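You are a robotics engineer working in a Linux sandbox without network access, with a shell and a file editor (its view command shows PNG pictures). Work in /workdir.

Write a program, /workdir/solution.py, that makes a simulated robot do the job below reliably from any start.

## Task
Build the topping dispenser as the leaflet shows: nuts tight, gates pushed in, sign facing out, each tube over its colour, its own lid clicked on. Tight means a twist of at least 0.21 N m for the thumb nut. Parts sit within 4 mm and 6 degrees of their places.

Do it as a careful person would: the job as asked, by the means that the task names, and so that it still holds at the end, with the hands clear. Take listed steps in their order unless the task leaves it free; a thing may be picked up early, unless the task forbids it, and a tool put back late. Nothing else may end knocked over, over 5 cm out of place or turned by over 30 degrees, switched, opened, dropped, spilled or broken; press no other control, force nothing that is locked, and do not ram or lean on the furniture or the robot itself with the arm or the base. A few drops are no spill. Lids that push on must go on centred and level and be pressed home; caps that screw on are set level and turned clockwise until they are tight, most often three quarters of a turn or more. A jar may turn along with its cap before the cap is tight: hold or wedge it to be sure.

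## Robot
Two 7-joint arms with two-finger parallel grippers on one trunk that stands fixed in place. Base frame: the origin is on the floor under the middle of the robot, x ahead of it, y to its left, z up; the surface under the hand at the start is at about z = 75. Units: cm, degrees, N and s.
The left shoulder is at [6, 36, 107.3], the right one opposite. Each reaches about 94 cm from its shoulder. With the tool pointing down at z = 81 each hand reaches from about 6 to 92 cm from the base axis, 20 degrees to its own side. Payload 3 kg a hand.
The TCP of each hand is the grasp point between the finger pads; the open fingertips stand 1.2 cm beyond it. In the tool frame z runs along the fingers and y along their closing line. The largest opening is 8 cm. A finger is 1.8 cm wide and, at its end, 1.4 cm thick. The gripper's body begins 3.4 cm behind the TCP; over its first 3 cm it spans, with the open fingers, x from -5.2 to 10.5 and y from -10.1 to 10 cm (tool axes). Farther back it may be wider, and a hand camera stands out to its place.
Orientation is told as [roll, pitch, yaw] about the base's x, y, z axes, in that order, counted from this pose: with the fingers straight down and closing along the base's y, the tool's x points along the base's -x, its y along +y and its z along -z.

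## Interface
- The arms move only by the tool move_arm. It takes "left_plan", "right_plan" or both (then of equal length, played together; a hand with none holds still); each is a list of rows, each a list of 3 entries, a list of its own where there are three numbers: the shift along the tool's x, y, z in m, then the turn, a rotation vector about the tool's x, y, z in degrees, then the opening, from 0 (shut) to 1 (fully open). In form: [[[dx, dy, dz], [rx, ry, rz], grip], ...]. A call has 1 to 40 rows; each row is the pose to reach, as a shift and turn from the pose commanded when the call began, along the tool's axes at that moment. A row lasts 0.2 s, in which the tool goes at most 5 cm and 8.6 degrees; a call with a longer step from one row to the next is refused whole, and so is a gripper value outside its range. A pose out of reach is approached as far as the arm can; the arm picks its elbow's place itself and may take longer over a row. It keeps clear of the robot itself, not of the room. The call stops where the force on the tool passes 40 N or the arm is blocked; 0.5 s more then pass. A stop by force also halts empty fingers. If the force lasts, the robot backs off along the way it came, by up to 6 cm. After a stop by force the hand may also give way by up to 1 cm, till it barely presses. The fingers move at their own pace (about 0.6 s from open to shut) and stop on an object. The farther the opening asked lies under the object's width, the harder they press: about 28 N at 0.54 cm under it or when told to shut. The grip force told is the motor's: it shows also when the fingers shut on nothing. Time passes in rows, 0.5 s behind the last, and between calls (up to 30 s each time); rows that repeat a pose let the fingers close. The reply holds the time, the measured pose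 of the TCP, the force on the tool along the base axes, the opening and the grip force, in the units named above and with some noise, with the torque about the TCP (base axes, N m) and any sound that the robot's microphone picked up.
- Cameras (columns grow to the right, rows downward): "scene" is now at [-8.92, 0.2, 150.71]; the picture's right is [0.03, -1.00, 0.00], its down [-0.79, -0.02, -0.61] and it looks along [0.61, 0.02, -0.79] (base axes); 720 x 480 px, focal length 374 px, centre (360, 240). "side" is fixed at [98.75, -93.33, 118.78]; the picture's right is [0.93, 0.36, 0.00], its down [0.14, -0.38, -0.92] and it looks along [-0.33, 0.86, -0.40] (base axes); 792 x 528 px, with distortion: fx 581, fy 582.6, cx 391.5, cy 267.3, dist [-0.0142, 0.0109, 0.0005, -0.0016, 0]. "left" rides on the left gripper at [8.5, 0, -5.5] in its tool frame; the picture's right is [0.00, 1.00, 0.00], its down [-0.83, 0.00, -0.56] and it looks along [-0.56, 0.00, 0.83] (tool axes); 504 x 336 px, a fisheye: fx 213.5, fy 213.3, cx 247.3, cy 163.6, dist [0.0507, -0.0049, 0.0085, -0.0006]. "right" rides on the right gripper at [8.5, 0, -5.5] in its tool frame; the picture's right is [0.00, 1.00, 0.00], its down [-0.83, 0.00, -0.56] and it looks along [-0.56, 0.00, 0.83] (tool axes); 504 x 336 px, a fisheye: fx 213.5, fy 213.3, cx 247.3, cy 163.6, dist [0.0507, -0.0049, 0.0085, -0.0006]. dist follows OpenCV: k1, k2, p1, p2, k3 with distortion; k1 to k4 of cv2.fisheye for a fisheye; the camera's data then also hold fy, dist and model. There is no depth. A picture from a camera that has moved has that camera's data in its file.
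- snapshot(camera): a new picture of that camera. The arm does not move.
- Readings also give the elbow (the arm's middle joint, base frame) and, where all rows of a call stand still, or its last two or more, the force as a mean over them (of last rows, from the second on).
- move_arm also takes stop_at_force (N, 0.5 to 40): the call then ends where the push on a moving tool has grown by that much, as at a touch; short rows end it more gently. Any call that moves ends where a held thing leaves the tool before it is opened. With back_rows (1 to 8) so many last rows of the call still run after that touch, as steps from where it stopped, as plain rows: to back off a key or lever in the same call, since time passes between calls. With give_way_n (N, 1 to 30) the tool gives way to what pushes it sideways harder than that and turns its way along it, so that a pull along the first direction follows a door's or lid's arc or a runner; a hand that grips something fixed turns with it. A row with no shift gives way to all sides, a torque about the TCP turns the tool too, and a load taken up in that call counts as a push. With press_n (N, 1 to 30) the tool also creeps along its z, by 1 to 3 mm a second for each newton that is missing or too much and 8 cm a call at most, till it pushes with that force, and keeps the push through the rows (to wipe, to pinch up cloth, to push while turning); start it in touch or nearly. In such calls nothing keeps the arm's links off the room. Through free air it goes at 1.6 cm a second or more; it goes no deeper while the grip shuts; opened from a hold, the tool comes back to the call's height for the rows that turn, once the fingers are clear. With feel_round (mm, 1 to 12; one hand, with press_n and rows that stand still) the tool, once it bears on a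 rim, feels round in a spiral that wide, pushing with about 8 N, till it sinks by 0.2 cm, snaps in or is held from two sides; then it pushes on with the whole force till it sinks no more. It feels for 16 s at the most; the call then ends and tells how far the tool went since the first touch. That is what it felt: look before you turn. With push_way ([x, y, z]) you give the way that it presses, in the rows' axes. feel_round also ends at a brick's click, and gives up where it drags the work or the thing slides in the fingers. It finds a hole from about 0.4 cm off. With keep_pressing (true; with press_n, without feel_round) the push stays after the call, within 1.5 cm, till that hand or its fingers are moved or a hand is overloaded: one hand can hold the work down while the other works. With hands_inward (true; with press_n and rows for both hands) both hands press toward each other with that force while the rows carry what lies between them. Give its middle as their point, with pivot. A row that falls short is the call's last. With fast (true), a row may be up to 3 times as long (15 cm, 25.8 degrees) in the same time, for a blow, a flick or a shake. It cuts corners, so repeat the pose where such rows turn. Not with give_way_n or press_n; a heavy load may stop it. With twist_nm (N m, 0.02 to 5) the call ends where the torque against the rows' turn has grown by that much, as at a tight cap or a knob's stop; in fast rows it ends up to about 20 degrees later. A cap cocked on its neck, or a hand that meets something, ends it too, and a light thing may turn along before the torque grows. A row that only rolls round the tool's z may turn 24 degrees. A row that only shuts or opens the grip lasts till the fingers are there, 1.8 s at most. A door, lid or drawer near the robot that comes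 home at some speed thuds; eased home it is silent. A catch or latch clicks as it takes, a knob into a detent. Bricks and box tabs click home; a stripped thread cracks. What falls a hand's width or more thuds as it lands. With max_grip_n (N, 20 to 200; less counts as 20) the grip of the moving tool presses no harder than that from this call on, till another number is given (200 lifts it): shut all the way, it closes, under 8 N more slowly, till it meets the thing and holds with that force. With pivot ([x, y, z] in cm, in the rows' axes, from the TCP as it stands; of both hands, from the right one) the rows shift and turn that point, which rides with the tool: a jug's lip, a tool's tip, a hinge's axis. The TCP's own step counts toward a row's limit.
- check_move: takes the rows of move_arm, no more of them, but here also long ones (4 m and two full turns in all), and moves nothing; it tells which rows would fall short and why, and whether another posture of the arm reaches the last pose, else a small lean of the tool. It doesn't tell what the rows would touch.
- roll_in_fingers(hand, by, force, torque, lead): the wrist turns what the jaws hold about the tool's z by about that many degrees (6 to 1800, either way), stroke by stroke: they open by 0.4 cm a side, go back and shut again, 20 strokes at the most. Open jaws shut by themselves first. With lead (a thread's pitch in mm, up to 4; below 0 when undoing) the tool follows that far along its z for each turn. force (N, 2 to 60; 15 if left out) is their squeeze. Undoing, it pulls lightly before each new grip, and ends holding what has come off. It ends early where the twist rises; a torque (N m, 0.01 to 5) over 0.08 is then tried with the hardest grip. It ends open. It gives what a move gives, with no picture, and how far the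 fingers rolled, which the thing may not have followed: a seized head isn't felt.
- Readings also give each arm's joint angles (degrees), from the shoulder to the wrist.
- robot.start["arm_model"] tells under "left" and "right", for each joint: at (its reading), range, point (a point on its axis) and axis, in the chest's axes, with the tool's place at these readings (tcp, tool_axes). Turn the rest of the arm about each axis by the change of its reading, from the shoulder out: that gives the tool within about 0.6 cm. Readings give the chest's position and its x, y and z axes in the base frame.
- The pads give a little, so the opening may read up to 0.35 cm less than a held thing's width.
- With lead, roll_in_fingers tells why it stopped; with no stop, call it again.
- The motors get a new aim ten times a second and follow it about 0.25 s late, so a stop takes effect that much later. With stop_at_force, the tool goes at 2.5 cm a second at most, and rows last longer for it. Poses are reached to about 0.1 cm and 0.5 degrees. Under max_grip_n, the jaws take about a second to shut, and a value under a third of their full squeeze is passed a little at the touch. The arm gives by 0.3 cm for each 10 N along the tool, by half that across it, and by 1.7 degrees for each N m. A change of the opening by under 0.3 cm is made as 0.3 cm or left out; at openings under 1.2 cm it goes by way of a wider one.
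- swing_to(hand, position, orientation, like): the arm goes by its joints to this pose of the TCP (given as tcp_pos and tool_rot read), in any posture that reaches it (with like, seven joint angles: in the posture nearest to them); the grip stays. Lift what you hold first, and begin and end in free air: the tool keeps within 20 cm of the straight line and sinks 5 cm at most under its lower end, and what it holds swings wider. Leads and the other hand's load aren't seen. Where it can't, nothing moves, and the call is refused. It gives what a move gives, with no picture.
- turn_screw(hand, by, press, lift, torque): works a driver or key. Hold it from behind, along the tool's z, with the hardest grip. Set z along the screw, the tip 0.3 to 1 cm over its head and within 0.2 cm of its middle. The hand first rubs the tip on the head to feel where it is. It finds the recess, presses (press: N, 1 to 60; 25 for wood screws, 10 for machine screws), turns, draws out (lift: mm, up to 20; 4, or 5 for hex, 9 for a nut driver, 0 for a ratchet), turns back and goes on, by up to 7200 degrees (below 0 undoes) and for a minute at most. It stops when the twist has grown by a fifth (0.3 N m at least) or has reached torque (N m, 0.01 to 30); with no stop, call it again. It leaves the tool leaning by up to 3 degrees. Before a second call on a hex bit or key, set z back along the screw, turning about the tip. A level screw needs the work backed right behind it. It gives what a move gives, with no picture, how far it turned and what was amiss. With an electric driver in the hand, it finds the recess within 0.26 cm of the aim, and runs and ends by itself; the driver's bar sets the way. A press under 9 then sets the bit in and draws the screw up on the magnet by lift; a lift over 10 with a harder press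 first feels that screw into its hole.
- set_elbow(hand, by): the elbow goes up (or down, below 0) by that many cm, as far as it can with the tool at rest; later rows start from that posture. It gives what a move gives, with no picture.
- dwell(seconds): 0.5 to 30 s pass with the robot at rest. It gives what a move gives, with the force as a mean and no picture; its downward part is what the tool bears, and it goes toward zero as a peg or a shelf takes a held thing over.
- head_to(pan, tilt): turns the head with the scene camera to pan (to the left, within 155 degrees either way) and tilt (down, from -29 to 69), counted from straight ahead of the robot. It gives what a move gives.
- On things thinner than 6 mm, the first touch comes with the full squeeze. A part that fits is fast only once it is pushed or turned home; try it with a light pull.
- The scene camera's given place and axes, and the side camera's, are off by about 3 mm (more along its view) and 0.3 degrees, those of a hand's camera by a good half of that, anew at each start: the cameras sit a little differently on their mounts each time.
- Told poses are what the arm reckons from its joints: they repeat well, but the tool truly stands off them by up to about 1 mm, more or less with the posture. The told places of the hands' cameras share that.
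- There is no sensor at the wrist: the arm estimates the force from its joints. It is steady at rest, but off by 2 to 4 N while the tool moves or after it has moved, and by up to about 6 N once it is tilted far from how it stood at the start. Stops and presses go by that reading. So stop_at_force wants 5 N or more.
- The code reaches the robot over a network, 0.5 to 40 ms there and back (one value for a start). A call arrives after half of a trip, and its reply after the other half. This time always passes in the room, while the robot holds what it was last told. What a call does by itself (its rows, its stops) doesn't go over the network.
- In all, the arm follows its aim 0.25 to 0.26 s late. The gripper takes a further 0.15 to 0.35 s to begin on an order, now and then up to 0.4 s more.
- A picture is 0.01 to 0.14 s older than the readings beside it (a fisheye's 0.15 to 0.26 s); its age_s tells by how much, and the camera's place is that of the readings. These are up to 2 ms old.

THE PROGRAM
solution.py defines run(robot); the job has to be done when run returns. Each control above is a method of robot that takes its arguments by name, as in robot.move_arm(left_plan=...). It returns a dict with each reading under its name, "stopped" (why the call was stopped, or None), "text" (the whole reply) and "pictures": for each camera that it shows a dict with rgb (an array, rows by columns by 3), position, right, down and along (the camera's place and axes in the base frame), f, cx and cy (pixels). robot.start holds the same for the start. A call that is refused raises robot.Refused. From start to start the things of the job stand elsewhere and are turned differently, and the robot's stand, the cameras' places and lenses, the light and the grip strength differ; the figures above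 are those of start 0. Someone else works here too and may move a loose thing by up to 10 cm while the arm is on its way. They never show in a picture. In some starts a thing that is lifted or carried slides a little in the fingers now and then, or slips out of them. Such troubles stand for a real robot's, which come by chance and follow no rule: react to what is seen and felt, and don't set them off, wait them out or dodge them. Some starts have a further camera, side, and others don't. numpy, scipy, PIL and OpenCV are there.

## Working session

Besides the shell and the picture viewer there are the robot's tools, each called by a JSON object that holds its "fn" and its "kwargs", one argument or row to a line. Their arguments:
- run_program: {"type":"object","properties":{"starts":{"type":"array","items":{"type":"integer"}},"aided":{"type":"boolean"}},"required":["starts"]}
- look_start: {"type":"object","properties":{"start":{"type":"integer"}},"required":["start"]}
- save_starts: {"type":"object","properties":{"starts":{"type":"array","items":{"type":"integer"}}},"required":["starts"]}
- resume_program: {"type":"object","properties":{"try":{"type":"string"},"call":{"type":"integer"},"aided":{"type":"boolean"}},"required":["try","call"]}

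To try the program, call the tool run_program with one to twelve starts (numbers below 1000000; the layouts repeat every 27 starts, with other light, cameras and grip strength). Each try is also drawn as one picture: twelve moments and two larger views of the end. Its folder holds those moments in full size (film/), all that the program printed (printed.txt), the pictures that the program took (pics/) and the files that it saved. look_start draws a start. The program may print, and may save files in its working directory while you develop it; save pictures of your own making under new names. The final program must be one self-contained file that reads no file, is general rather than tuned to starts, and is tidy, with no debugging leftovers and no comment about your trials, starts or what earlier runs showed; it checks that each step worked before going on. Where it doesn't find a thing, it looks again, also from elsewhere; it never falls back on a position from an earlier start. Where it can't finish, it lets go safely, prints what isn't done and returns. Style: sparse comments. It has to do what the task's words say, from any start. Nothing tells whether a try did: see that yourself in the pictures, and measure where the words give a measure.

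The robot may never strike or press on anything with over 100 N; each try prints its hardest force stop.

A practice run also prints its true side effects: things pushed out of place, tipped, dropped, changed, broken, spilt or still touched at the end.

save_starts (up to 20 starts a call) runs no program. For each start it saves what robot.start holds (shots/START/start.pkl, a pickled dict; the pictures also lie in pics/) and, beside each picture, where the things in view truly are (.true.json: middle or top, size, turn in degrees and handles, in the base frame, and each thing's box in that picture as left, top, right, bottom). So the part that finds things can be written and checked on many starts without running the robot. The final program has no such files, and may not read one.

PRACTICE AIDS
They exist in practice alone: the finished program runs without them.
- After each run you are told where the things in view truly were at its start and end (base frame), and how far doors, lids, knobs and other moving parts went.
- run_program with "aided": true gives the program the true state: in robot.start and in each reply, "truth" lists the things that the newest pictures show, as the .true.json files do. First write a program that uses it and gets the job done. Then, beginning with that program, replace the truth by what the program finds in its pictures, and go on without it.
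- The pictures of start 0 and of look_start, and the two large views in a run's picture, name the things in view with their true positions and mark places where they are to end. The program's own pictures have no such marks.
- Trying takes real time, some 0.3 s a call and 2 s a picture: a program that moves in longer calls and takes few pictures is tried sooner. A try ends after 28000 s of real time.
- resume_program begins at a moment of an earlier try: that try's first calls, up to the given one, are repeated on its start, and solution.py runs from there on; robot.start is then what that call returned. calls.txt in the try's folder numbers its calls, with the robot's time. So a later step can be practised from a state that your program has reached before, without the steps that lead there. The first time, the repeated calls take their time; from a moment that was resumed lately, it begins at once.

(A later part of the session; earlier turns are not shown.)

```bash
cd /workdir && sed -n 1,330p src/60_plan.py
```

```text
# ---------------------------------------------------------------- planning

PITCHES = [0] + [side * angle for angle in (10, 15, 20, 30, 38, 41, 45, 52, 60, 75, 90, 105, 120, 130, 150) for side in SIDES]
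FIXTURES = (LEAFLET, EASEL_FOOT, RACK)
FURNITURE = (*FIXTURES, HOLDER, SIGN)
IN_CLIPS = shift(0, CLIP_Y, BASE_TOP)
SIGN_SPAN, SIGN_LEAN, SIGN_SPLAY = 14.15, 26.5, 6
BRACES = ((PITCH, ROW_Y, 13.9, 0), (14.3, -4.6, BASE_TOP, 0.3), (POST_X, ROW_Y, 12.4, 1.5))  # x, y, z and a cost
BRACE_GAP = 1.5
MOST_INWARD = 60
POST_GRIP_Z, POST_WIDTH, POST_LIFT = 8.9, 1.8, 0.4


@dataclass
class Seat:
    """Where a part belongs on its parent, how deep it goes in along which of its axes, and how much of that is stiff."""
    parent: Thing
    offset: np.ndarray
    depth: float
    stiff: float = 0.0
    axis: tuple = (0, 0, -1)
    gripping: bool = False
    hands: list = None

    def pose(self, short=0.0):
        return self.parent.pose @ self.offset @ shift(*-short * np.array(self.axis))

    def hover(self, hand, height=6):
        return raised(self.pose(self.depth + 1.5) @ inverse(hand.hold), height)

    def has_hold_of(self, thing):
        short = (self.pose() - thing.pose)[:3, 3] @ self.way
        distance, angle = apart(self.pose(short), thing.pose)
        return self.gripping and -1 < short < self.depth and distance < 0.8 and angle < 15

    @property
    def way(self):
        return self.pose()[:3, :3] @ self.axis


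@dataclass
class Grasp:
    """A way to bring a part to a goal: take is the tool in the part's frame, hold the part in the tool's."""
    cost: float
    hand: Hand
    grip: Grip
    take: np.ndarray
    hold: np.ndarray
    goal: np.ndarray


@dataclass
class Stroke:
    """A level move of the shut fingertips that pushes a part from behind, or drags it by pressing on its top."""
    cost: float
    hand: Hand
    tool: np.ndarray
    way: np.ndarray
    pressing: bool


@lru_cache(maxsize=8192)
def tool_on_part(grip, yaw, pitch):
    return turn(*grip.slant) @ pointing_down(grip.centre, yaw, pitch)


def tips_at(point, yaw, pitch):
    return pointing_down(point, yaw, pitch) @ shift(0.9 * np.sign(pitch), 0, -FINGERTIP)


class Site:
    """A pose in which a part is taken or put, with the best tool pose there for each way of holding it."""

    def __init__(self, rig, thing, pose, most_lean=60, ignored=(), foreseen=(), makeshift=False):
        self.rig, self.part, self.most_lean = rig, Thing(thing.kind, pose), most_lean
        self.things = [rig.bench.wall, *rig.bench.others(thing, *rig.bench.riders(thing), *ignored), *foreseen]
        self.hands, self.run_up, self.exact = rig.hands, [np.zeros(3)], False
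        self.grips = makeshift_grips(self.part) if makeshift else thing.kind.grips
        if pose is thing.pose and any(other.kind in SMALL and thing.bears(other) for other in self.things):
            self.grips = ()
        self.turns = pose @ np.array(thing.kind.symmetries[:1 if makeshift else None])
        self.stance = lru_cache(maxsize=None)(self.stance)

    def strain(self, hand, tool, spare=0.4):
        if lean_of(tool) > self.most_lean + 3 or hand not in self.hands:
            return np.inf
        joints, slack = hand.posture(tool)[:2]
        if joints[0] > MOST_INWARD or slack < spare or (slack := min(slack, hand.slack(raised(tool, 12)))) < spare:
            return np.inf
        failures = [angle for distance, angle in (apart(pose, tool) for pose in hand.failures) if distance < 3]
        if len(failures) > 2:
            return np.inf
        return ((lean_of(tool) / 20) ** 2 + 1.5 / (slack + 0.5) + abs(joints[6]) / 400
                + max(-hand.side * tool[1, 3], 0) / 20 + sum(1 + 5 * ramp(angle, 90, 0) for angle in failures))

    def crowding(self, hand, tool, gap):
        own = hand.balls(tool, gap)
        if over_table(own) < 0.1 or (not hand.load and self.rig.rooms(own, [self.part])[0] < 0.1):
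            return np.inf
        if self.rig.rooms(np.vstack([own[::9], own[-ARM_BALLS:]]), self.things).min() < 0.35:
            return np.inf
        own = np.vstack([own + (*offset, 0) for offset in self.run_up])
        rooms = self.rig.rooms(own, self.things)
        other = self.rig.other(hand)
        if rooms.min() < 0.35 or self.rig.arms_apart({hand: raised(tool, 20), other: other.rest}) < 2:
            return np.inf
        if not self.rig.free_above(own, [thing for thing in self.things if thing.centre[2] > tool[2, 3]], 0.2):
            return np.inf
        above = np.vstack([coarse(own) + (0, 0, height, 0) for height in range(0, 26, 3)])
        approach = self.rig.rooms(above, self.rig.bench.every(LEAFLET)).min()
        return np.inf if approach < -0.2 else (np.maximum(2 - rooms, 0) ** 2).sum() + (3 - approach) ** 2 / 2

    def effort(self, hand, tool):
        """What it costs to have the shut fingers in a pose."""
        strain = self.strain(hand, tool, 0.05)
        return strain + self.crowding(hand, tool, 0) if strain < np.inf else strain

    def stance(self, hand, grip, yaw, pitch):
        best = np.inf, None
        if not grip.pitches[0] <= pitch <= grip.pitches[1] or (grip.rough and self.exact):
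            return best
        tools = self.turns @ tool_on_part(grip, yaw, pitch)
        tools = tools[tools[:, 2, 2] < -np.cos(np.radians(self.most_lean + 3))]
        for strain, k in sorted((self.strain(hand, tool, 0.05 if grip.rough else 0.4), k) for k, tool in enumerate(tools)):
            if strain >= best[0]:
                break
            cost = strain + self.crowding(hand, tools[k], grip.width + grip.play)
            if cost < best[0]:
                best = cost, tools[k]
        return best

    def open_to(self, hand):
        return any(self.stance(hand, grip, yaw, pitch)[1] is not None
                   for pitch in PITCHES for grip in self.grips for yaw in grip.yaws)

    def open(self):
        return any(map(self.open_to, self.hands))

    def takers(self):
        return list(filter(self.open_to, self.hands))


def post_of(stand, side):
    return apply(stand, (side * POST_X, ROW_Y, POST_GRIP_Z))


def post_travel(start, goal):
    return sum(np.linalg.norm(post_of(goal, side) - post_of(start, side)) for side in SIDES)


def swivelled(pose, pivot, angle):
    return shift(*pivot) @ turn(z=angle) @ shift(*-pivot) @ pose


def heel_of(stand, side):
    """The point about which the stand turns while its other end is lifted."""
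    return apply(stand, (side * 16.8, 0, POST_GRIP_Z))


def towed(stand, side, goal):
    """The stand's poses as a post is drawn straight till that end is where it is in the goal."""
    way, poses = np.zeros(3), [stand]
    for _ in range(3):
        way += heel_of(goal, side) - heel_of(poses[-1], side)
        poses, count = [stand], int(np.linalg.norm(way)) + 1
        for _ in range(count):
            post = post_of(poses[-1], side)
            lever = post - heel_of(poses[-1], -side)
            spin = np.cross(lever, way / count)[2] / (lever @ lever)
            poses.append(shift(*way / count) @ swivelled(poses[-1], post, np.degrees(spin)))
    return poses


def swung(stand, side, goal):
    """The stand's poses as a post is led round the far end till the stand is turned like the goal."""
    angle = wrapped(yaw_of(goal) - yaw_of(stand))
    return [swivelled(stand, heel_of(stand, -side), part) for part in np.linspace(0, angle, int(abs(angle) / 2) + 2)]


@dataclass
class Draw:
    """One move of the stand by the post on one side."""
    course: callable
    side: int
    start: np.ndarray
    goal: np.ndarray

    @cached_property
    def poses(self):
        return self.course(self.start, self.side, self.goal)


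def passed_by(draws):
    return [pose for draw in draws for pose in draw.poses]


class Planner:
    """Chooses grasps, stopovers and the stand's place. It moves nothing."""

    def __init__(self, rig):
        self.rig, self.bench = rig, rig.bench
        self.dispenser, self.holder_home, self.sign_tries = Thing(BUILT, self.bench.the(STAND).pose), None, []

    def site(self, thing, pose=None, most_lean=60, **company):
        return Site(self.rig, thing, thing.pose if pose is None else pose, most_lean, **company)

    def imagined(self, things):
        """A planner for a bench with other things on it."""
        rig = copy.copy(self.rig)
        rig.bench = copy.copy(self.bench)
        rig.bench.things = things
        return Planner(rig)

    def finished(self, stand, outline=BUILT):
        return self.imagined([*self.bench.every(*FURNITURE), Thing(STAND, stand), Thing(outline, stand)])

    def shut_in(self, thing, outline):
        """Whether a loose part can be got at now, but not once the dispenser has grown to this outline."""
        later = self.finished(self.dispenser.pose, STAND if thing.kind is CUP else outline)
        return not later.site(thing, None, 50).open() and self.site(thing, ignored=self.bench.loose).open()

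    def target(self, thing, seat):
        site = self.site(thing, seat.pose(), 20)
        site.exact = True
        if seat.gripping:
            seat.hands = site.hands = seat.hands or self.pushers(thing, seat)
            site.run_up = np.outer(spread(-seat.depth - 1, 0, 2.1), seat.way)
        return site

    def pushers(self, thing, seat):
        """The hands that can push a part into its seat while the other one holds the stand."""
        grip, hands = thing.kind.grips[0], []
        for hand in self.rig.hands:
            tool = max((seat.pose() @ pointing_down(grip.centre, yaw) for yaw in grip.yaws), key=hand.slack)
            if any(True for _ in self.braces(self.rig.other(hand), seat, inverse(tool) @ seat.pose(), 1.3)):
                hands.append(hand)
        return hands or self.rig.hands

    def grasp(self, source, target):
        best = None
        for pitch, grip, hand in itertools.product(PITCHES, source.grips, self.rig.hands):
            least_lean = 0 if any(grip.slant) else abs(abs(pitch) - tilt_of(target.part.pose))
            for yaw in grip.yaws:
                bound = (best.cost if best else 1000) - grip.cost
                if least_lean <= target.most_lean + 3 and (least_lean / 20) ** 2 < bound:
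                    first, take = source.stance(hand, grip, yaw, pitch)
                    second, put = target.stance(hand, grip, yaw, pitch) if first < bound else (np.inf, None)
                    if first + second < bound:
                        best = Grasp(first + second + grip.cost, hand, grip, inverse(source.part.pose) @ take,
                                     inverse(put) @ target.part.pose, target.part.pose)
        return best

    def can_carry(self, thing, grasp):
        start, end, other = thing.pose @ grasp.take, grasp.goal @ inverse(grasp.hold), self.rig.other(grasp.hand)
        return self.rig.stops(grasp.hand, raised(start, 2), raised(end, 6), thing, grasp.hold, {other: other.rest})

    def resting_places(self, thing, rest, near, reserved=(), teams=()):
        """Free poses on the table that a hand of each team reaches."""
        kind = self.bench.whole(thing)
        things = [self.bench.wall, *self.bench.others(thing, *self.bench.riders(thing)), *reserved]
        for point in self.bench.free_spots(thing, near, reserved, 3 if tilt_of(rest) < 1 else 6):
            if all(any(hand.slack(pointing_down(point + 4 * UP)) > 0.5 for hand in team) for team in teams):
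                for yaw in range(0, max(kind.period, 1) if tilt_of(rest) < 1 else 360, 30):
                    pose = shift(*point) @ turn(z=yaw) @ rest
                    skin = apply(pose, thinned(kind.shape.skin, 150))
                    if on_table(self.bench.table, skin, 4) and self.rig.rooms(balls(skin, 0.01), things).min() > 1.5:
                        yield pose

    def righting(self, thing, pose):
        """The first of the moves that set a tipped part upright where it lies."""
        site = self.site(thing, pose)
        for goal in thing.kind.less_tipped(pose):
            last = tilt_of(thing.kind.settled(goal)) < 20
            grasp = self.grasp(site, self.site(thing, goal, ignored=self.bench.loose if last else ()))
            if grasp and (last or self.righting(thing, thing.kind.settled(goal))):
                return grasp
        return None

    def stopover(self, thing, target=None, reserved=(), makeshift=False):
        """A move to a place on the table from which the target is in reach, or where the part can be righted."""
        source, kind = self.site(thing, makeshift=makeshift), thing.kind
        teams = [site.takers() for site in (source, target) if site]
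        near = [thing.centre, target.part.centre if target else (55, thing.centre[1], TABLE_Z)]
        if tilt_of(thing.pose) > 20:
            near += [(55, thing.centre[1] / 2, TABLE_Z)]
        foreseen = [] if target else [self.dispenser]
        tilt = tilt_of(thing.pose)
        rests = [turn(*tilt_axis(pose) * tilt_of(pose)) for pose in kind.less_tipped(thing.pose)]
        rests += [way for way in kind.tipped if abs(tilt_of(way) - tilt) <= 20]
        for rest in [kind.resting(rest) for rest in rests if tilt - tilt_of(rest) < (75 if makeshift else 105)]:
            options = []
            for count, pose in zip(range(500), self.resting_places(thing, rest, near, reserved, teams)):
                site = self.site(thing, pose, foreseen=foreseen)
                first = second = self.grasp(source, site)
                if first and tilt_of(kind.settled(pose)) > 40:
                    second = self.righting(thing, kind.settled(pose))
                elif first and target and tilt_of(thing.pose) < 20:
                    second = self.grasp(site, target)
                if second:
                    options.append((first.cost + second.cost + 0.1 * len(options), first))
                if len(options) >= max(6 - count // 15, 1):
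                    break
            if options:
                return min(options, key=lambda option: option[0])[1]
        return None if makeshift else self.stopover(thing, target, reserved, True)

    def vacancy(self, thing, reserved):
        """A place for a large part, and the fewest small ones that have to leave it."""
        loose, source, options = self.bench.loose, self.site(thing), []
        bare = self.imagined(self.bench.others(*loose))
        for pose in bare.resting_places(thing, np.eye(4), [thing.centre], reserved, [source.takers()]):
            place = Thing(thing.kind, pose)
            options.append((place, [other for other in loose if place.distance(other.surface(40)).min() < 2]))
        for place, tenants in sorted(options, key=lambda option: len(option[1])):
            if self.grasp(source, self.site(thing, place.pose, ignored=tenants, foreseen=[self.dispenser])):
                return place, tenants
        raise Trouble(f"there is no place to put the {thing.kind.name} aside")

    def parking(self, hand):
        """A free place on the table for a hand's load as it is held."""
        thing = hand.load
        rests = [np.eye(4), *map(thing.kind.resting, thing.kind.tipped)]
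        for rest in sorted(rests, key=lambda rest: lean_of(rest @ inverse(hand.hold))):
            for pose in itertools.islice(self.resting_places(thing, rest, [thing.centre], teams=[[hand]]), 400):
                for symmetry in thing.kind.symmetries:
                    site, tool = self.site(thing, pose @ symmetry), pose @ symmetry @ inverse(hand.hold)
                    if site.strain(hand, tool) < np.inf and site.crowding(hand, raised(tool, 0.3), hand.gap + 1) < 5:
                        return pose @ symmetry
```

```bash
cd /workdir && W=200 dev/lg.sh 047_start167 998 1230 "refit stand|refit bridge|swing_to" | sed 's/stops so far[^|]*//' | grep -v "}.*gap [0-9.]* *$" | head -70; sed -n 330,600p src/60_plan.py
```

```text
[998] touched -0.01
[998] pressed -0.01 heard: snap
[998] STEP 21 sign
[1023] refit sign holder (61.61 -29.19 75.00|110.5 t0.0) [-0.11 -0.01 0. 0. 0. 0.13] 0.61
[1023] labels [(0.0), (-0.46838138651847483)]
[1023] refit sign (61.61 -29.15 75.60|110.2 t0.0) [-0.03 0.1 0. 0. 0. -0.01] 0.51
[1023] take sign holder (61.61 -29.19 75.00|110.5 t0.0) right (0, 0, 1.95), width=1.9 lean 10 2.56
[1025] refit sign holder (61.63 -29.27 75.00|110.5 t0.0) [ 0.02 -0.08 0. 0. 0. 0.06] 0.55
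[1027] refit sign holder (61.60 -29.21 75.00|110.5 t0.0) [-0.03 0.06 0. 0. 0. -0.09] 0.58
[1034] gripped 1.79 42.3 [0.6 0. 0. ] [-0.04 0.03 -0.02 -0.25 -0.2 0.17]
[1035] carry [0, 0, 0, 1, 1, 1, 1] 
[1036] {} right [44.02, -28.44, 79.99] F [0.6, 0.2, 0.1] gap 0.00 stopped in row 7 (right hand): the held thing left the tool; the commanded pose is now the measured one
[1036] TROUBLE the sign holder has slipped
[1053] searched sign holder [ 44.02 -28.44 76.62] [((44.04 -28.48 75.02|90.1 t0.5), 1.0), ((49.62 -28.58 75.00|97.7 t0.0), 0.47)]
[1053] searched sign holder [ 49.68 -28.61 76.6 ] [((49.68 -28.58 75.00|-82.4 t0.0), 0.39), ((49.62 -28.58 75.00|97.6 t0.0), 0.47)]
[1076] refit sign holder (49.69 -28.61 75.00|97.8 t0.0) [ 0.07 -0.03 0. -0. 0. 0.14] 0.48
[1076] labels [(0.0), (-0.05722370308044339)]
[1076] refit sign (49.65 -28.55 75.60|97.7 t0.0) [-0.04 0.03 0. -0. -0. 0.23] 0.19
[1076] take sign holder (49.69 -28.61 75.00|97.8 t0.0) right (0, 0, 1.95), width=1.9 lean 10 2.92
[1078] refit sign holder (49.68 -28.62 75.00|97.5 t0.0) [-0. -0.01 0. 0. -0. -0.27] 0.47
[1080] refit sign holder (49.65 -28.63 75.00|97.6 t0.0) [-0.03 -0. 0. -0. 0. 0.09] 0.49
[1085] gripped 1.79 41.6 [ 0.5 -0.1 0.5] [ 0.04 0.01 -0.01 0.3 0.04 0. ]
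[1086] carry [0, 0, 1, 1] 
[1088] hold [-0.01 -0. ] 0.60 gap 1.79
[1090] {stop: 6} right [43.88, -28.48, 77.35] F [-0.3, -0.2, 1.8] gap 1.79 stopped in row 3 (right hand): the force on the tool changed by as much as was asked; the commanded pose now lies on the rows
[1099] refit sign holder (43.80 -28.54 75.00|80.8 t0.0) [-0.07 -0.06 0. 0. 0. -9.19] 0.36
[1099] labels [(0.0), (-0.004417827333773884)]
[1099] refit sign (43.78 -28.49 75.60|80.8 t0.0) [-0.03 0.02 0. -0. 0. 0.25] 0.16
[1104] refit sign (43.81 -28.51 75.60|80.5 t0.0) [ 0. -0. 0. 0. 0. 0.] 0.06
[1104] TROUBLE the sign isnt where it was
[1132] refit sign holder (43.82 -28.54 75.00|80.6 t0.0) [ 0.02 0. 0. 0. 0. -0.18] 0.38
[1132] labels [(0.0), (-0.00014850388391088242)]
[1132] refit sign (43.28 -28.42 75.60|80.0 t0.0) [-0.56 0.09 0. 0. -0. -0.39] 0.17
[1132] take sign holder (43.82 -28.54 75.00|80.6 t0.0) right (0, 0, 1.95), width=1.9 lean 10 2.98
[1134] refit sign holder (43.75 -28.53 75.00|80.8 t0.0) [-0.07 0.01 0. 0. 0. 0.21] 0.48
[1136] refit sign holder (43.75 -28.56 75.00|80.9 t0.0) [ 0. -0.03 0. 0. 0. 0.04] 0.44
[1139] {stop: 6} right [43.78, -28.56, 77.31] F [1.4, 0.0, -0.1] gap 3.50 stopped in row 5 (right hand): the force on the tool changed by as much as was asked; the commanded pose now lies on the rows 
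[1139] TROUBLE the fingers met something over the sign holder
[1157] searched sign holder [ 43.75 -28.53 76.6 ] [((43.75 -28.56 75.00|80.9 t0.0), 1.0), ((43.92 -28.56 75.00|79.6 t0.0), 0.41)]
[1157] searched sign holder [ 43.54 -28.36 76.6 ] [((43.53 -28.40 75.00|75.9 t0.0), 0.3), ((43.92 -28.56 75.00|79.6 t0.0), 0.41)]
[1178] searched sign holder [ 43.91 -28.51 76.6 ] [((43.90 -28.55 75.00|79.9 t0.0), 0.41), ((43.90 -28.55 75.00|79.9 t0.0), 0.41)]
[1199] refit sign holder (43.88 -28.47 75.00|79.9 t0.0) [-0.04 0.08 0. 0. 0. 0.34] 0.37
[1199] labels [(-6.497840943105319e-05), (-0.03932440903174493)]
[1199] refit sign (43.48 -28.38 75.60|83.8 t0.0) [-0.42 0.07 0. -0. 0. 4.14] 0.16
[1199] take sign holder (43.88 -28.47 75.00|79.9 t0.0) left (0, 0, 2.2), width=1.9 lean 20 10.53
[1202] refit sign holder (43.68 -28.76 75.00|80.4 t0.0) [-0.2 -0.28 0. 0. 0. 0.41] 0.44
[1204] refit sign holder (43.61 -28.92 75.00|80.1 t0.0) [-0.07 -0.16 0. 0. 0. -0.27] 0.37
[1212] settle 0.08 0.06
[1213] gripped 1.79 42.0 [ 1.5 0.1 16.7] [ 0.09 -0.05 0.21 -0.1 0.02 0. ]
[1215] carry [0, 0, 1, 1] 
[1217] hold [-0. -0.11] 0.45 SLID [ 0.01 -0.01 -0.31 0. 0.19 0. ] 0.41 SLID [ 0.14 0. -0.37 -0.21 0. -0.17] 0.45 SLID [ 0.84 -0.06 2.18 0.87 0.59 -0.39] 0.18 SLID [ 0.52 -0.06 2.32 0.74 1. -0.36] 0.19
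[1220] TROUBLE a move wouldnt be safe for the arm
[1220] carry [0, 0, 0, 1, 1, 1, 1] 
[1223] hold [0. 0.01] 0.57 gap 1.79
[1225] {stop: 6} left [45.25, -27.3, 77.41] F [0.5, 0.3, -1.0] gap 1.79 stopped in row 4 (left hand): the force on the tool changed by as much as was asked; the commanded pose now lies on the rows lin
                        return pose @ symmetry
        raise Trouble(f"there is no place to put the {thing.kind.name} down")

    def crowders(self, thing):
        """The fewest neighbours that have to go before a thing can be taken, small ones if they will do."""
        for kinds, makeshift in itertools.product((SMALL, (*SMALL, TRAY, BRIDGE, HOLDER)), (False, True)):
            near = sorted((other for other in self.bench.every(*kinds) if other is not thing and not other.parent),
                          key=lambda other: thing.distance(other.surface(60)).min())
            if self.site(thing, ignored=near, makeshift=makeshift).open():
                for group in (group for count in range(4) for group in itertools.combinations(near[:5], count)):
                    if self.site(thing, ignored=group, makeshift=makeshift).open():
                        return group
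        return ()

    def ways_out(self, thing):
        """Straight slides that bring a part to where it can be taken, the shortest first."""
        skin, things, ways = thing.surface(150) + 0.1 * UP, self.site(thing).things, []
        least = np.minimum(self.rig.rooms(balls(skin, 0.01), things), 0) - 0.4
        edges = [yaw_of(other.pose) for other in things if other.kind not in SMALL and other.distance(skin).min() < 2]
        for yaw in [*range(0, 360, 20), *(edge + k * 90 for edge in edges for k in range(4))]:
            for way in np.outer(range(1, 31), turn(z=yaw)[:3, 0]):
                if (self.rig.rooms(balls(skin + way, 0.01), things) < least).any():
                    break
                if (round(np.linalg.norm(way)) % 4 == 0 and on_table(self.bench.table, skin + way, 4)
                        and self.site(thing, shift(*way) @ thing.pose, 45).open()):
                    ways.append(way)
                    break
        return sorted(ways, key=np.linalg.norm)

    def stroke(self, thing):
        """The best stroke that brings a part on toward a place where it can be taken, or None."""
        skin, strokes = thing.surface(), []
        top = skin[skin[:, 2] > skin[:, 2].max() - 0.1]

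        @lru_cache(maxsize=None)
        def starts(*point):
            tools = [tips_at(point, yaw, pitch) for yaw in range(0, 360, 15) for pitch in PITCHES if abs(pitch) < 55]
            site = self.site(thing)
            options = [(site.effort(hand, tool), hand, tool) for hand, tool in itertools.product(self.rig.hands, tools)]
            return sorted((option for option in options if option[0] < np.inf), key=lambda option: option[0])

        def along(way, point, extra):
            sites = {share: self.site(thing, shift(*share * way) @ thing.pose) for share in (1, 0.67, 0.33)}
            for cost, hand, tool in starts(*point):
                for share, site in sites.items():
                    cost += cost < np.inf and site.effort(hand, shift(*share * way) @ tool) / 3
                if cost < np.inf:
                    yield Stroke(cost + extra, hand, tool, way, point[2] > top[:, 2].max())

        for count, whole in enumerate(self.ways_out(thing)):
            ahead, length = unit(whole), np.linalg.norm(whole)
            rear = thing.centre - (((thing.centre - skin) @ ahead).max() + 1.9) * ahead
            points = [((*rear[:2], skin[:, 2].min() + 0.5), 0)]
            points += [(top[cdist([thing.centre + step * ahead], top).argmin()] + 0.3 * UP, 3 + step) for step in (0, 1.6)]
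            for point, extra in points:
                strokes += itertools.islice(along(ahead * min(length, 8), point, extra + length / 2), 4)
            if strokes and count >= 3:
                break
        return min(strokes, key=lambda stroke: stroke.cost, default=None)

    def braces(self, hand, seat, hold, least_room):
        """Poses in which a hand's fingertips bear on the dispenser, clear of the other hand as it fills a seat."""
        rig, stand = self.rig, self.bench.the(STAND).pose
        start, end = [seat.pose(short) @ inverse(hold) for short in (seat.depth + 1.5, -0.5)]
        push = [raised(start, 6), start, *between(start, end, 3.6, 5), raised(end, 4)]
        pusher = np.vstack([coarse(rig.other(hand).balls(tool, 5)) for tool in push])
        middle, things, options = apply(inverse(stand), end[:3, 3])[0], [self.bench.wall, *self.bench.things], []
        for (x, y, z, cost), side, yaw, pitch in itertools.product(BRACES, SIDES, range(0, 360, 30), range(-60, 61, 15)):
            tool = stand @ tips_at((side * x, y, z), yaw, pitch)
            if min(hand.slack(tool), hand.slack(raised(tool, 8))) > 1 and abs(side * x - middle) > 3:
                own = np.vstack([coarse(hand.balls(raised(tool, height), BRACE_GAP)) for height in (0, 3)])
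                if (room := min(clearance(own, pusher), 4)) > least_room:
                    lever = 3 * (abs(side * x - middle) > 16)
                    options.append((cost + lever + 6 / room + (pitch / 45) ** 2 + 1 / hand.slack(tool), tool))
        for _, tool in sorted(options, key=lambda option: option[0]):
            own = hand.balls(raised(tool, 0.4), BRACE_GAP)
            if min(over_table(own), *rig.rooms(own, things)) > 0.9 and rig.free_above(own, things, 0.6):
                yield tool

    def sign_team(self, stand, wider=0.0):
        """The tools in the sign's frame as the backs of two open fingers press on its ends, clear of the bridge."""
        ends = {hand: hand.side * np.sign(stand[1, 0]) for hand in self.rig.hands}
        return {hand: pointing_down((end * (SIGN_SPAN + wider), -1.25, 2.75), 90 - end * SIGN_SPLAY, -SIGN_LEAN)
                for hand, end in ends.items()}

    def stand_slack(self, stand):
        """The least reach that the arms have to spare in the steps, with the stand in this pose."""
        slack = min(hand.slack(raised(stand @ IN_CLIPS @ offset, height))
                    for hand, offset in self.sign_team(stand).items() for height in (0, 8))
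        for x, z in itertools.product((-POST_X, 0, POST_X), (4, 30)):
            if slack > 0:
                tool = pointing_down(apply(stand, (x, 0, z)))
                slack = min(slack, max(hand.slack(tool) for hand in self.rig.hands) - 2)
        return slack

    def in_reach(self, stand, room):
        """Whether the hands have reach and room to spare for building on a stand in this pose."""
        if self.stand_slack(stand) < room + 0.3:
            return False
        tools = {hand: stand @ IN_CLIPS @ offset for hand, offset in self.sign_team(stand).items()}
        own = np.vstack([hand.balls(tool, FULLY_OPEN) for hand, tool in tools.items()])
        things = [self.bench.wall, *self.bench.every(LEAFLET, RACK)]
        turning = np.vstack([circle(*post_of(stand, side) + 7 * UP, 10.8, 2)[:, :3] for side in SIDES])
        return (self.rig.rooms(np.vstack([own, balls(turning, 0.1)]), things).min() > room
                and self.rig.arms_apart(tools) > 1 + room)

    def post_grip(self, draw):
        """A hand and its path that lead a post through a draw, closing along the drag, which is most along the stand."""
        posts = np.array([post_of(pose, draw.side) for pose in draw.poses])
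        drags = [way + 3 * (way @ pose[:3, 0]) * pose[:3, 0] for way, pose in zip(np.gradient(posts, axis=0), draw.poses)]
        headings = [np.degrees(np.arctan2(y, x)) for x, y, _ in drags]
        things = [self.bench.wall, *self.bench.every(*FURNITURE, TUBE)]
        for pitch, hand, yaw in itertools.product((0, -15, 15, -30, 30), self.rig.hands, (-90, 90)):
            path = [pointing_down(post, heading + yaw, pitch) for post, heading in zip(posts, headings)]
            checked = path[::3] + [path[-1], raised(path[0], 8), raised(path[-1], 8)]
            if (all(hand.slack(tool) > 0.8 for tool in checked)
                    and all(self.rig.rooms(hand.balls(tool, 4), things).min() > 0.8 for tool in checked)):
                return hand, path
        return None, None

    def in_the_way(self, poses, margin=1.5):
        things = self.bench.others(self.bench.the(STAND))
        skins = [thing.surface(int(12 * thing.kind.shape.radius)) for thing in things]
        points, base = np.vstack(skins), STAND.shape.solids[0]
        room = np.min([base.distance(apply(inverse(pose), points) * (1, 1, 0)) for pose in poses[::-3]], axis=0)
        owners = np.repeat(np.arange(len(things)), list(map(len, skins)))
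        before = base.distance(apply(inverse(poses[0]), points) * (1, 1, 0))
        return list({things[k].parent or things[k]: k for k in owners[room < np.minimum(margin, before - 0.2)]})

    def passable(self, poses, kinds=FURNITURE):
        return not any(thing.kind in kinds for thing in self.in_the_way(poses))

    def stand_ways(self, first, goals):
        """Ways that begin with the given draws and go on to a goal, with the parts in their way, the easiest first."""
        start = first[-1].poses[-1] if first else self.bench.the(STAND).pose
        queue = sorted((post_travel(start, goal), k, side, None) for k, goal in enumerate(goals) for side in SIDES)
        while queue:
            length, k, side, way = heapq.heappop(queue)
            if way:
                yield way
                continue
            tow = Draw(towed, side, start, goals[k])
            draws = [*first, tow, Draw(swung, -side, tow.poses[-1], goals[k])]
            if self.passable(passed_by(draws), FIXTURES):
                blocking = self.in_the_way(passed_by(draws))
                cost = length + sum(45 if thing.kind is HOLDER else 5 + 2 * thing.kind.shape.radius for thing in blocking)
                heapq.heappush(queue, (cost, k, side, (draws, blocking)))

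    def openings(self, stand, goals):
        """Draws that may bring the stand out of a tight spot, beginning with none."""
        def possible(course, start, ends):
            draws = [Draw(course, side, start, end) for end in ends for side in SIDES]
            return [draw for draw in draws if self.passable(draw.poses) and self.post_grip(draw)[0]]

        def swings(start):
            return possible(swung, start, [start @ turn(z=way * angle) for angle in (25, 50, 80) for way in SIDES])

        yield []
        tows = possible(towed, stand, [shift(*12 * turn(z=yaw)[:3, 0]) @ stand for yaw in range(90, 271, 45)])
        ways = [[draw] for draw in tows + swings(stand)] + [[tow, swing] for tow in tows for swing in swings(tow.poses[-1])]
        yield from sorted(ways, key=lambda way: 40 * len(way) + min(post_travel(way[-1].poses[-1], goal) for goal in goals))

    def suits_holder(self, stand, room):
        """Whether a dispenser in this pose lets the sign be taken and its holder be put back."""
        later, holder = self.finished(stand), self.bench.the(HOLDER)
        home = Thing(HOLDER, holder.pose if self.holder_home is None else self.holder_home)
        return (Thing(STAND, stand).distance(home.surface(100)).min() > 0.3 and later.site(holder, home.pose).open()
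                and later.holder_move(room))

    def stand_move(self):
        """Draws that bring the stand within reach, and the parts to clear away before."""
        stand = self.bench.the(STAND).pose
        poses = [shift(x, y, stand[2, 3]) @ turn(z=side * 90 + yaw) for x in np.arange(45, 77, 1.5)
                 for y in range(-24, 25, 2) for side in SIDES for yaw in range(-30, 31, 10)]
        for room in (1.5, 0.9):
            goals, unfit = [pose for pose in poses if self.in_reach(pose, room) and self.passable([stand, pose])], set()
            for first in self.openings(stand, goals) if goals else ():
                for draws, blocking in self.stand_ways(first, goals):
                    if id(draws[-1].goal) not in unfit and all(self.post_grip(draw)[0] for draw in draws):
                        if self.suits_holder(draws[-1].goal, min(room, 1.2)):
                            return draws, blocking
                        unfit.add(id(draws[-1].goal))
        raise Trouble("there is no place for the stand")

    def sign_in_reach(self, pose, room):
        """Whether both hands can take the sign in this pose."""
        stand, sign = self.bench.the(STAND).pose, self.bench.the(SIGN)
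        things = [self.bench.wall, *self.bench.others(sign, self.bench.the(HOLDER))]
        tools = {hand: pose @ offset for hand, offset in self.sign_team(stand, 1).items()}
        return (all(hand.slack(raised(tool, height)) > room for hand, tool in tools.items() for height in (0, 6))
                and all(self.rig.rooms(hand.balls(tool, FULLY_OPEN), things).min() > room for hand, tool in tools.items())
                and self.rig.arms_apart(tools) > 1.2 + room
                and all(self.rig.free_above(hand.balls(tool, FULLY_OPEN), things, 0.7 * room) for hand, tool in tools.items()))

    def over_sign(self, pose):
        return {hand: raised(pose @ offset, 4) for hand, offset in self.sign_team(self.bench.the(STAND).pose, 1).items()}

    def sign_way(self, start):
        """Whether the hands have free ways to the sign in this pose, and on with it to its clips."""
        rig, stand = self.rig, self.bench.the(STAND).pose
        return (sum(apart(start, pose)[0] < 6 for pose in self.sign_tries) < 2
                and rig.route(self.sign_team(stand), raised(start, 2), raised(stand @ IN_CLIPS, 3), self.bench.the(SIGN))
                and rig.file_in(self.over_sign(start)))

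    def holder_move(self, *rooms):
        """A move of the holder that brings the sign within reach of both hands, with as much room as can be."""
        holder, stand = self.bench.the(HOLDER), self.bench.the(STAND).pose
        source, sign = self.site(holder), inverse(holder.pose) @ self.bench.the(SIGN).pose
        skin, dead_ends = thinned(self.bench.whole(holder).shape.skin, 150), []
        turns = [turn(z=90 * np.sign(stand[1, 0]) + yaw) for yaw in sorted(range(-40, 41, 8), key=abs)]
        points = [point for point in self.bench.free_spots(holder, [holder.centre], (), 1.5)
                  if all(np.linalg.norm(point - hand.shoulder) < 95 for hand in self.rig.hands)]
        for room, point, rotation in itertools.product(rooms if source.open() else (), points, turns):
            pose = shift(*point) @ rotation
            if (all(np.linalg.norm(point - end) > 2 * room for end in dead_ends) and self.sign_in_reach(pose @ sign, room)
                    and self.rig.rooms(balls(apply(pose, skin), 0.01), source.things).min() > 1
                    and (grasp := self.grasp(source, self.site(holder, pose)))):
                if self.sign_way(pose @ sign) and self.can_carry(holder, grasp):
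                    return grasp
                dead_ends.append(point)
        return None
```

```bash
cd /workdir && cat src/90_run.py
```

```text
# ---------------------------------------------------------------- the leaflet's steps

ATTEMPTS = 10
SIGN_TRIES = sorted(np.linspace(-0.52, 0.52, 9), key=abs)
OUTLINES = {TRAY: HALF_BUILT, BRIDGE: HALF_BUILT, TUBE: BUILT}


class Builder(Worker):
    def __init__(self, robot):
        super().__init__(robot)
        self.fitted = {}

    def survey(self):
        tour = self.tour()
        for hand, views in tour.items():
            align_with_fingertips(views)
            hand.mount = inverse(views[0].tool) @ views[0].pose
            hand.grey = np.median([view.grey for view in views], axis=0)
            for view in views:
                view.grey = hand.grey
        views = sum(tour.values(), [])
        bench = Bench(views)
        bench.things += bench.search(LARGE + SMALL, views, bench.things)
        self.bench = self.rig.bench = bench
        for kind in (Counter(LARGE + SMALL) - Counter(thing.kind for thing in bench.things)).elements():
            missing = Thing(kind, bench.table.pose)
            self.find_again(missing)
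            bench.things.append(missing)
        holder = bench.the(HOLDER)
        bench.things.append(Thing(SIGN, holder.pose @ IN_HOLDER, parent=holder))
        for hand, own in tour.items():
            own += self.look_round(hand, bench.the(STAND).centre + (0, 10 * hand.side, 0))
        views = sum(tour.values(), [])
        for thing in bench.every(*LARGE, *SMALL):
            self.refit(thing, views)
        calibrate(list(tour.values()), bench.things)
        for hand, own in tour.items():
            log("mount", difference(np.eye(4), inverse(hand.mount) @ inverse(own[0].tool) @ own[0].pose), len(own))  #DEV
            hand.mount = inverse(own[0].tool) @ own[0].pose
        tubes = sorted(bench.every(TUBE), key=lambda tube: pinkness(tube, views, bench.things))
        for tube, flavour in zip(tubes, ("green", "brown", "pink")):
            tube.flavour = flavour
        self.planner = Planner(self.rig)

    def draw_post(self, draw):
        """Slides the stand by a post, lifting that end a little so that it doesn't dig in. Tells whether it did."""
        rig, stand = self.rig, self.bench.the(STAND)
        for _ in range(3):
            draw = replace(draw, start=stand.pose)
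            if np.linalg.norm(post_of(draw.poses[-1], draw.side) - post_of(stand.pose, draw.side)) < 0.7:
                return True
            hand, path = self.planner.post_grip(draw)
            if not hand or self.planner.in_the_way(draw.poses, 0.5):
                break
            rig.make_ready(hand)
            rig.travel(hand, raised(path[0], 9), FULLY_OPEN)
            if self.confirm(stand, hand):
                rig.set_jaws(hand, 4)
                if rig.move(hand, path[0], 0.5, stop_at_force=8) and apart(hand.pose, path[0])[0] > 0.5:
                    raise Trouble("the fingers met something beside the post")
                rig.set_jaws(hand, 0)
                log("  draw", draw.course.__name__, hand.name, P(stand.pose), P(draw.poses[-1]), hand.gap)  #DEV
                if abs(hand.gap - POST_WIDTH) < 0.5:
                    lifted = [raised(tool, POST_LIFT) for tool in path[:1] * 2 + path]
                    rig.play({hand: lifted + path[-1:] * 2}, max_grip_n=FIRM)
                    self.bench.relocate(stand, draw.poses[np.argmin([apart(tool, hand.pose)[0] for tool in path])])
                rig.set_jaws(hand, 4)
                rig.move(hand, raised(hand.pose, 6), 1)
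                self.measure_stand(hand)
                return post_travel(stand.pose, draw.poses[-1]) < 8
        return False

    def keep_within_reach(self, outline, reserved):
        for thing in self.bench.loose:
            if self.planner.shut_in(thing, outline):
                self.clear_away(thing, reserved)

    def place_stand(self):
        """Brings the stand to where both hands will reach its front, clearing its way first."""
        stand, planner = self.bench.the(STAND), self.planner
        for _ in range(5):
            if planner.in_reach(stand.pose, 0.5) and planner.suits_holder(stand.pose, 0.7):
                break
            draws, blocking = planner.stand_move()
            planner.dispenser.pose = draws[-1].goal
            log(" stand", P(stand.pose), [(d.course.__name__, d.side, P(d.poses[-1])) for d in draws], [thing.kind.name for thing in blocking])  #DEV
            reserved = [Thing(STAND, pose) for pose in passed_by(draws)[::-3]]
            for thing in sorted(blocking, key=lambda each: each.kind not in LARGE):
                if thing in planner.in_the_way(passed_by(draws)):
                    self.clear_away(thing, reserved)
            self.keep_within_reach(HALF_BUILT, reserved)
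            for draw in draws:
                if not self.draw_post(draw):
                    break
        else:
            raise Trouble("the stand doesn't come within reach")
        planner.dispenser.pose = stand.pose

    def read_sign(self, sign, holder):
        """Measures where the sign stands and which way it faces."""
        views = self.look_round(self.nearer_hand(sign.centre), sign.centre)
        if not self.refit(holder, views):
            self.find_again(holder)
        blockers = self.bench.blockers(sign)
        labels = [colourfulness(holder.pose @ turn(z=yaw) @ IN_HOLDER, views, blockers) for yaw in (0, 180)]
        log("  labels", labels)  #DEV
        if labels[1] > labels[0]:
            self.bench.relocate(holder, holder.pose @ turn(z=180))
            if self.planner.holder_home is not None:
                self.planner.holder_home = self.planner.holder_home @ turn(z=180)
        self.refit(sign, views)

    def clamp_sign(self, sign, stand):
        """Takes the sign between both hands, as one hand round it would not fit under the bridge."""
        rig, wide, above = self.rig, self.planner.sign_team(stand.pose, 1), self.planner.over_sign(sign.pose)
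        self.planner.sign_tries.append(sign.pose)
        for hand in rig.hands:
            rig.park(hand)
        for hand in rig.file_in(above) or rig.hands:
            rig.travel(hand, above[hand], FULLY_OPEN)
        if not self.refit(sign, [rig.look(hand) for hand in rig.hands], FIXED, FAINT):
            raise Trouble("the sign isn't where it was")
        if rig.carry(wide, between(raised(sign.pose, 4), sign.pose, 0.4, 5), stop_at_force=8):
            raise Trouble("the fingers met something beside the sign")
        slack = self.squeeze(wide, sign)
        for wider in (0.5, 0.2, 0, -0.1, -0.2):
            team = self.planner.sign_team(stand.pose, wider)
            rig.carry(team, [sign.pose] * 3)
            log("  squeeze", wider, self.squeeze(team, sign) - slack, [hand.gap for hand in team])  #DEV
            if wider <= 0 and self.squeeze(team, sign) - slack > 6:
                return team
        rig.carry(wide, [sign.pose] * 2)
        raise Trouble("the sign isn't between the fingers")

    def squeeze(self, team, sign):
        return np.mean([np.sign(offset[0, 3]) * hand.reading("contact_force") @ sign.pose[:3, 0]
                        for hand, offset in team.items()])

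    def lead_sign(self, team, sign, seat, ends, **options):
        """Moves the sign till its two ends stand off their places as given. Tells how far it stops above that."""
        _, askew, aslant = np.degrees((ends[1] - ends[-1]) / SIGN_LENGTH)
        goal = sign.pose = seat.pose() @ shift(*(ends[1] + ends[-1]) / 2) @ turn(y=-aslant, z=askew)
        changes = {hand: difference(hand.pose, goal @ offset) for hand, offset in team.items()}
        self.rig.play({hand: [nudged(hand.pose, change * k / 8) for k in range(1, 9)] for hand, change in changes.items()},
                      **options)
        return max(hand.pose[2, 3] - (goal @ offset)[2, 3] for hand, offset in team.items())

    def walk_in(self, team, sign, seat, first):
        """Lets the sign into its slot end by end, trying each at several places across the mouth."""
        ends = {side: np.array([-0.3 * first, 0, seat.depth + 0.4]) for side in (first, -first)}
        lead = partial(self.lead_sign, team, sign, seat, ends)
        for end in ends.values():
            for across in SIGN_TRIES:
                end[1] = across
                lead()
                end[2] = seat.depth - 0.6
                short = lead(stop_at_force=7)
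                log("  sign", first, across, short, self.squeeze(team, sign), [hand.reading("contact_force") for hand in team])  #DEV
                if short < 0.3:
                    break
                end[2] = seat.depth + 0.4
                lead()
            else:
                return False
            ends[1][0] = ends[-1][0] = 0.07 * first
        ends[1][::2] = ends[-1][::2] = 0, 0.12
        return lead(stop_at_force=9) < 0.5

    def lower_sign(self, team, sign, seat):
        """Carries the sign to a slot and lets it in. Tells whether it is seen there."""
        rig = self.rig
        path = rig.route(team, raised(sign.pose, 2), seat.pose(3), sign)
        if path is None:
            return False
        rig.carry(team, between(sign.pose, raised(sign.pose, 2), 0.4, 5) + path)
        sign.parent = None
        for first in (1, -1, 1):
            held = sign.pose = seat.pose(seat.depth + 0.7)
            rig.carry(team, [held] * 4)
            views = [rig.look(hand) for hand in team]
            self.refit(seat.parent, views, least=SURE)
            self.refit(sign, views, CLAMPED, SEEN, own_axes=True)
            if (self.walk_in({hand: inverse(sign.pose) @ held @ team[hand] for hand in team}, sign, seat, first)
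                    and self.sticking_out(sign, seat, [rig.look(hand) for hand in team]) < 0.7):
                sign.parent = seat.parent
                return True
        return False

    def fit_sign(self):
        rig, planner = self.rig, self.planner
        sign, holder, stand = map(self.bench.the, (SIGN, HOLDER, STAND))
        self.measure_stand(*rig.hands)
        self.read_sign(sign, holder)
        if not (planner.sign_in_reach(sign.pose, 0.4) and planner.sign_way(sign.pose)):
            self.relay(holder, lambda: planner.holder_move(1.5, 0.9, 0.4))
            self.read_sign(sign, holder)
        team = self.clamp_sign(sign, stand)
        for seat in (Seat(stand, IN_CLIPS, 1.2), Seat(holder, IN_HOLDER, 1.0)):
            if self.lower_sign(team, sign, seat):
                break
        wide = planner.sign_team(stand.pose, 1)
        for _ in range(2):
            rig.carry(wide, [sign.pose] * 2)
        rig.carry(wide, between(sign.pose, sign.pose @ shift(0, -0.5, 5), 0.7, 5))
        sign.pose = seat.pose()
        if sign.parent is not stand or not any(self.in_place(sign, hand) for hand in team):
            raise Trouble("the sign isn't in its clips")

    def return_holder(self):
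        if self.planner.holder_home is not None:
            grasp = self.fetch(self.bench.the(HOLDER), partial(self.planner.site, pose=self.planner.holder_home))
            self.put_down(grasp.hand, grasp.goal)

    def fit(self, kind, place, parent, offset, depth, finish=None, **options):
        parent = self.bench.the(STAND) if parent is STAND else self.fitted[parent]
        seat, thing = Seat(parent, shift(*offset), depth, **options), self.fitted.get((kind, place))
        if thing and not self.in_place(thing, self.nearer_hand(thing.centre), seat.stiff):
            del self.fitted[kind, place]
            thing.parent = None
            self.find_again(thing)
        if (kind, place) not in self.fitted:
            if kind in OUTLINES:
                self.keep_within_reach(OUTLINES[kind], [])
            spare = [each for each in self.bench.every(kind) if not each.parent and each.flavour in (None, FLAVOURS[place + 1])]
            strays = list(filter(self.bench.the(STAND).bears, self.bench.loose))
            for stray in strays:
                if stray not in spare:
                    self.clear_away(stray, [])
            self.rig.heard = ""
            self.fitted[kind, place] = self.install([each for each in spare if each in strays] or spare, seat)
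        if finish:
            finish(self.fitted[kind, place])

    def steps(self):
        def step(kind, *arguments, **options):
            return kind.name, partial(self.fit, kind, *arguments, **options)

        yield "finding the parts", self.survey
        yield "stand", self.place_stand
        yield step(TRAY, 0, STAND, (0, ROW_Y, BASE_TOP), 0.4)
        for k in COLUMNS:
            yield step(CUP, k, (TRAY, 0), (k * PITCH, 0, TRAY_FLOOR), 0.5)
        yield step(BRIDGE, 0, STAND, (0, ROW_Y, POST_TOP), 2.3)
        for k in SIDES:
            yield step(NUT, k, (BRIDGE, 0), (k * POST_X, 0, 1.2), 1.12, self.tighten, stiff=1.1)
        for k in COLUMNS:
            yield step(VALVE, k, (BRIDGE, 0), (k * PITCH, 0, -1), 2.2)
        for k in COLUMNS:
            yield step(GATE, k, (VALVE, k), (0, -0.65, 2.76), 5.03, axis=(0, 1, 0), gripping=True)
        for k in COLUMNS:
            yield step(TUBE, k, (VALVE, k), (0, 0, 4.04), 1.46)
        for k, lid in zip(COLUMNS, LIDS):
            yield step(lid, 0, (TUBE, k), (0, 0, 8.4), 0.8, self.click, stiff=0.15)
        yield "sign", self.fit_sign
        yield "putting the sign's holder back", self.return_holder

    def persist(self, step):
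        self.blanks.clear()
        for hand in self.rig.hands:
            hand.failures.clear()
        for attempt in range(ATTEMPTS):
            try:
                if attempt and self.planner:
                    self.recover()
                return step()
            except Exception:
                log("TROUBLE", sys.exc_info()[1] if sys.exc_info()[0] is Trouble else traceback.format_exc())  #DEV
                if attempt == ATTEMPTS - 1:
                    raise

    def withdraw(self):
        for hand, action in itertools.product(self.rig.hands, (self.set_aside, self.lower_load, self.rig.park)):
            with contextlib.suppress(Trouble):
                action(hand)

    def build(self):
        steps = list(self.steps())
        for number, (name, step) in enumerate(steps):
            if skip(self, name): continue  #DEV
            try:
                self.persist(step)
            except Exception as trouble:
                print(f"Stopped, because {trouble}. Not done: {', '.join(name for name, _ in steps[number:])}.")
                break
        if self.bench:
            self.withdraw()


def run(robot):
    Builder(robot).build()
```

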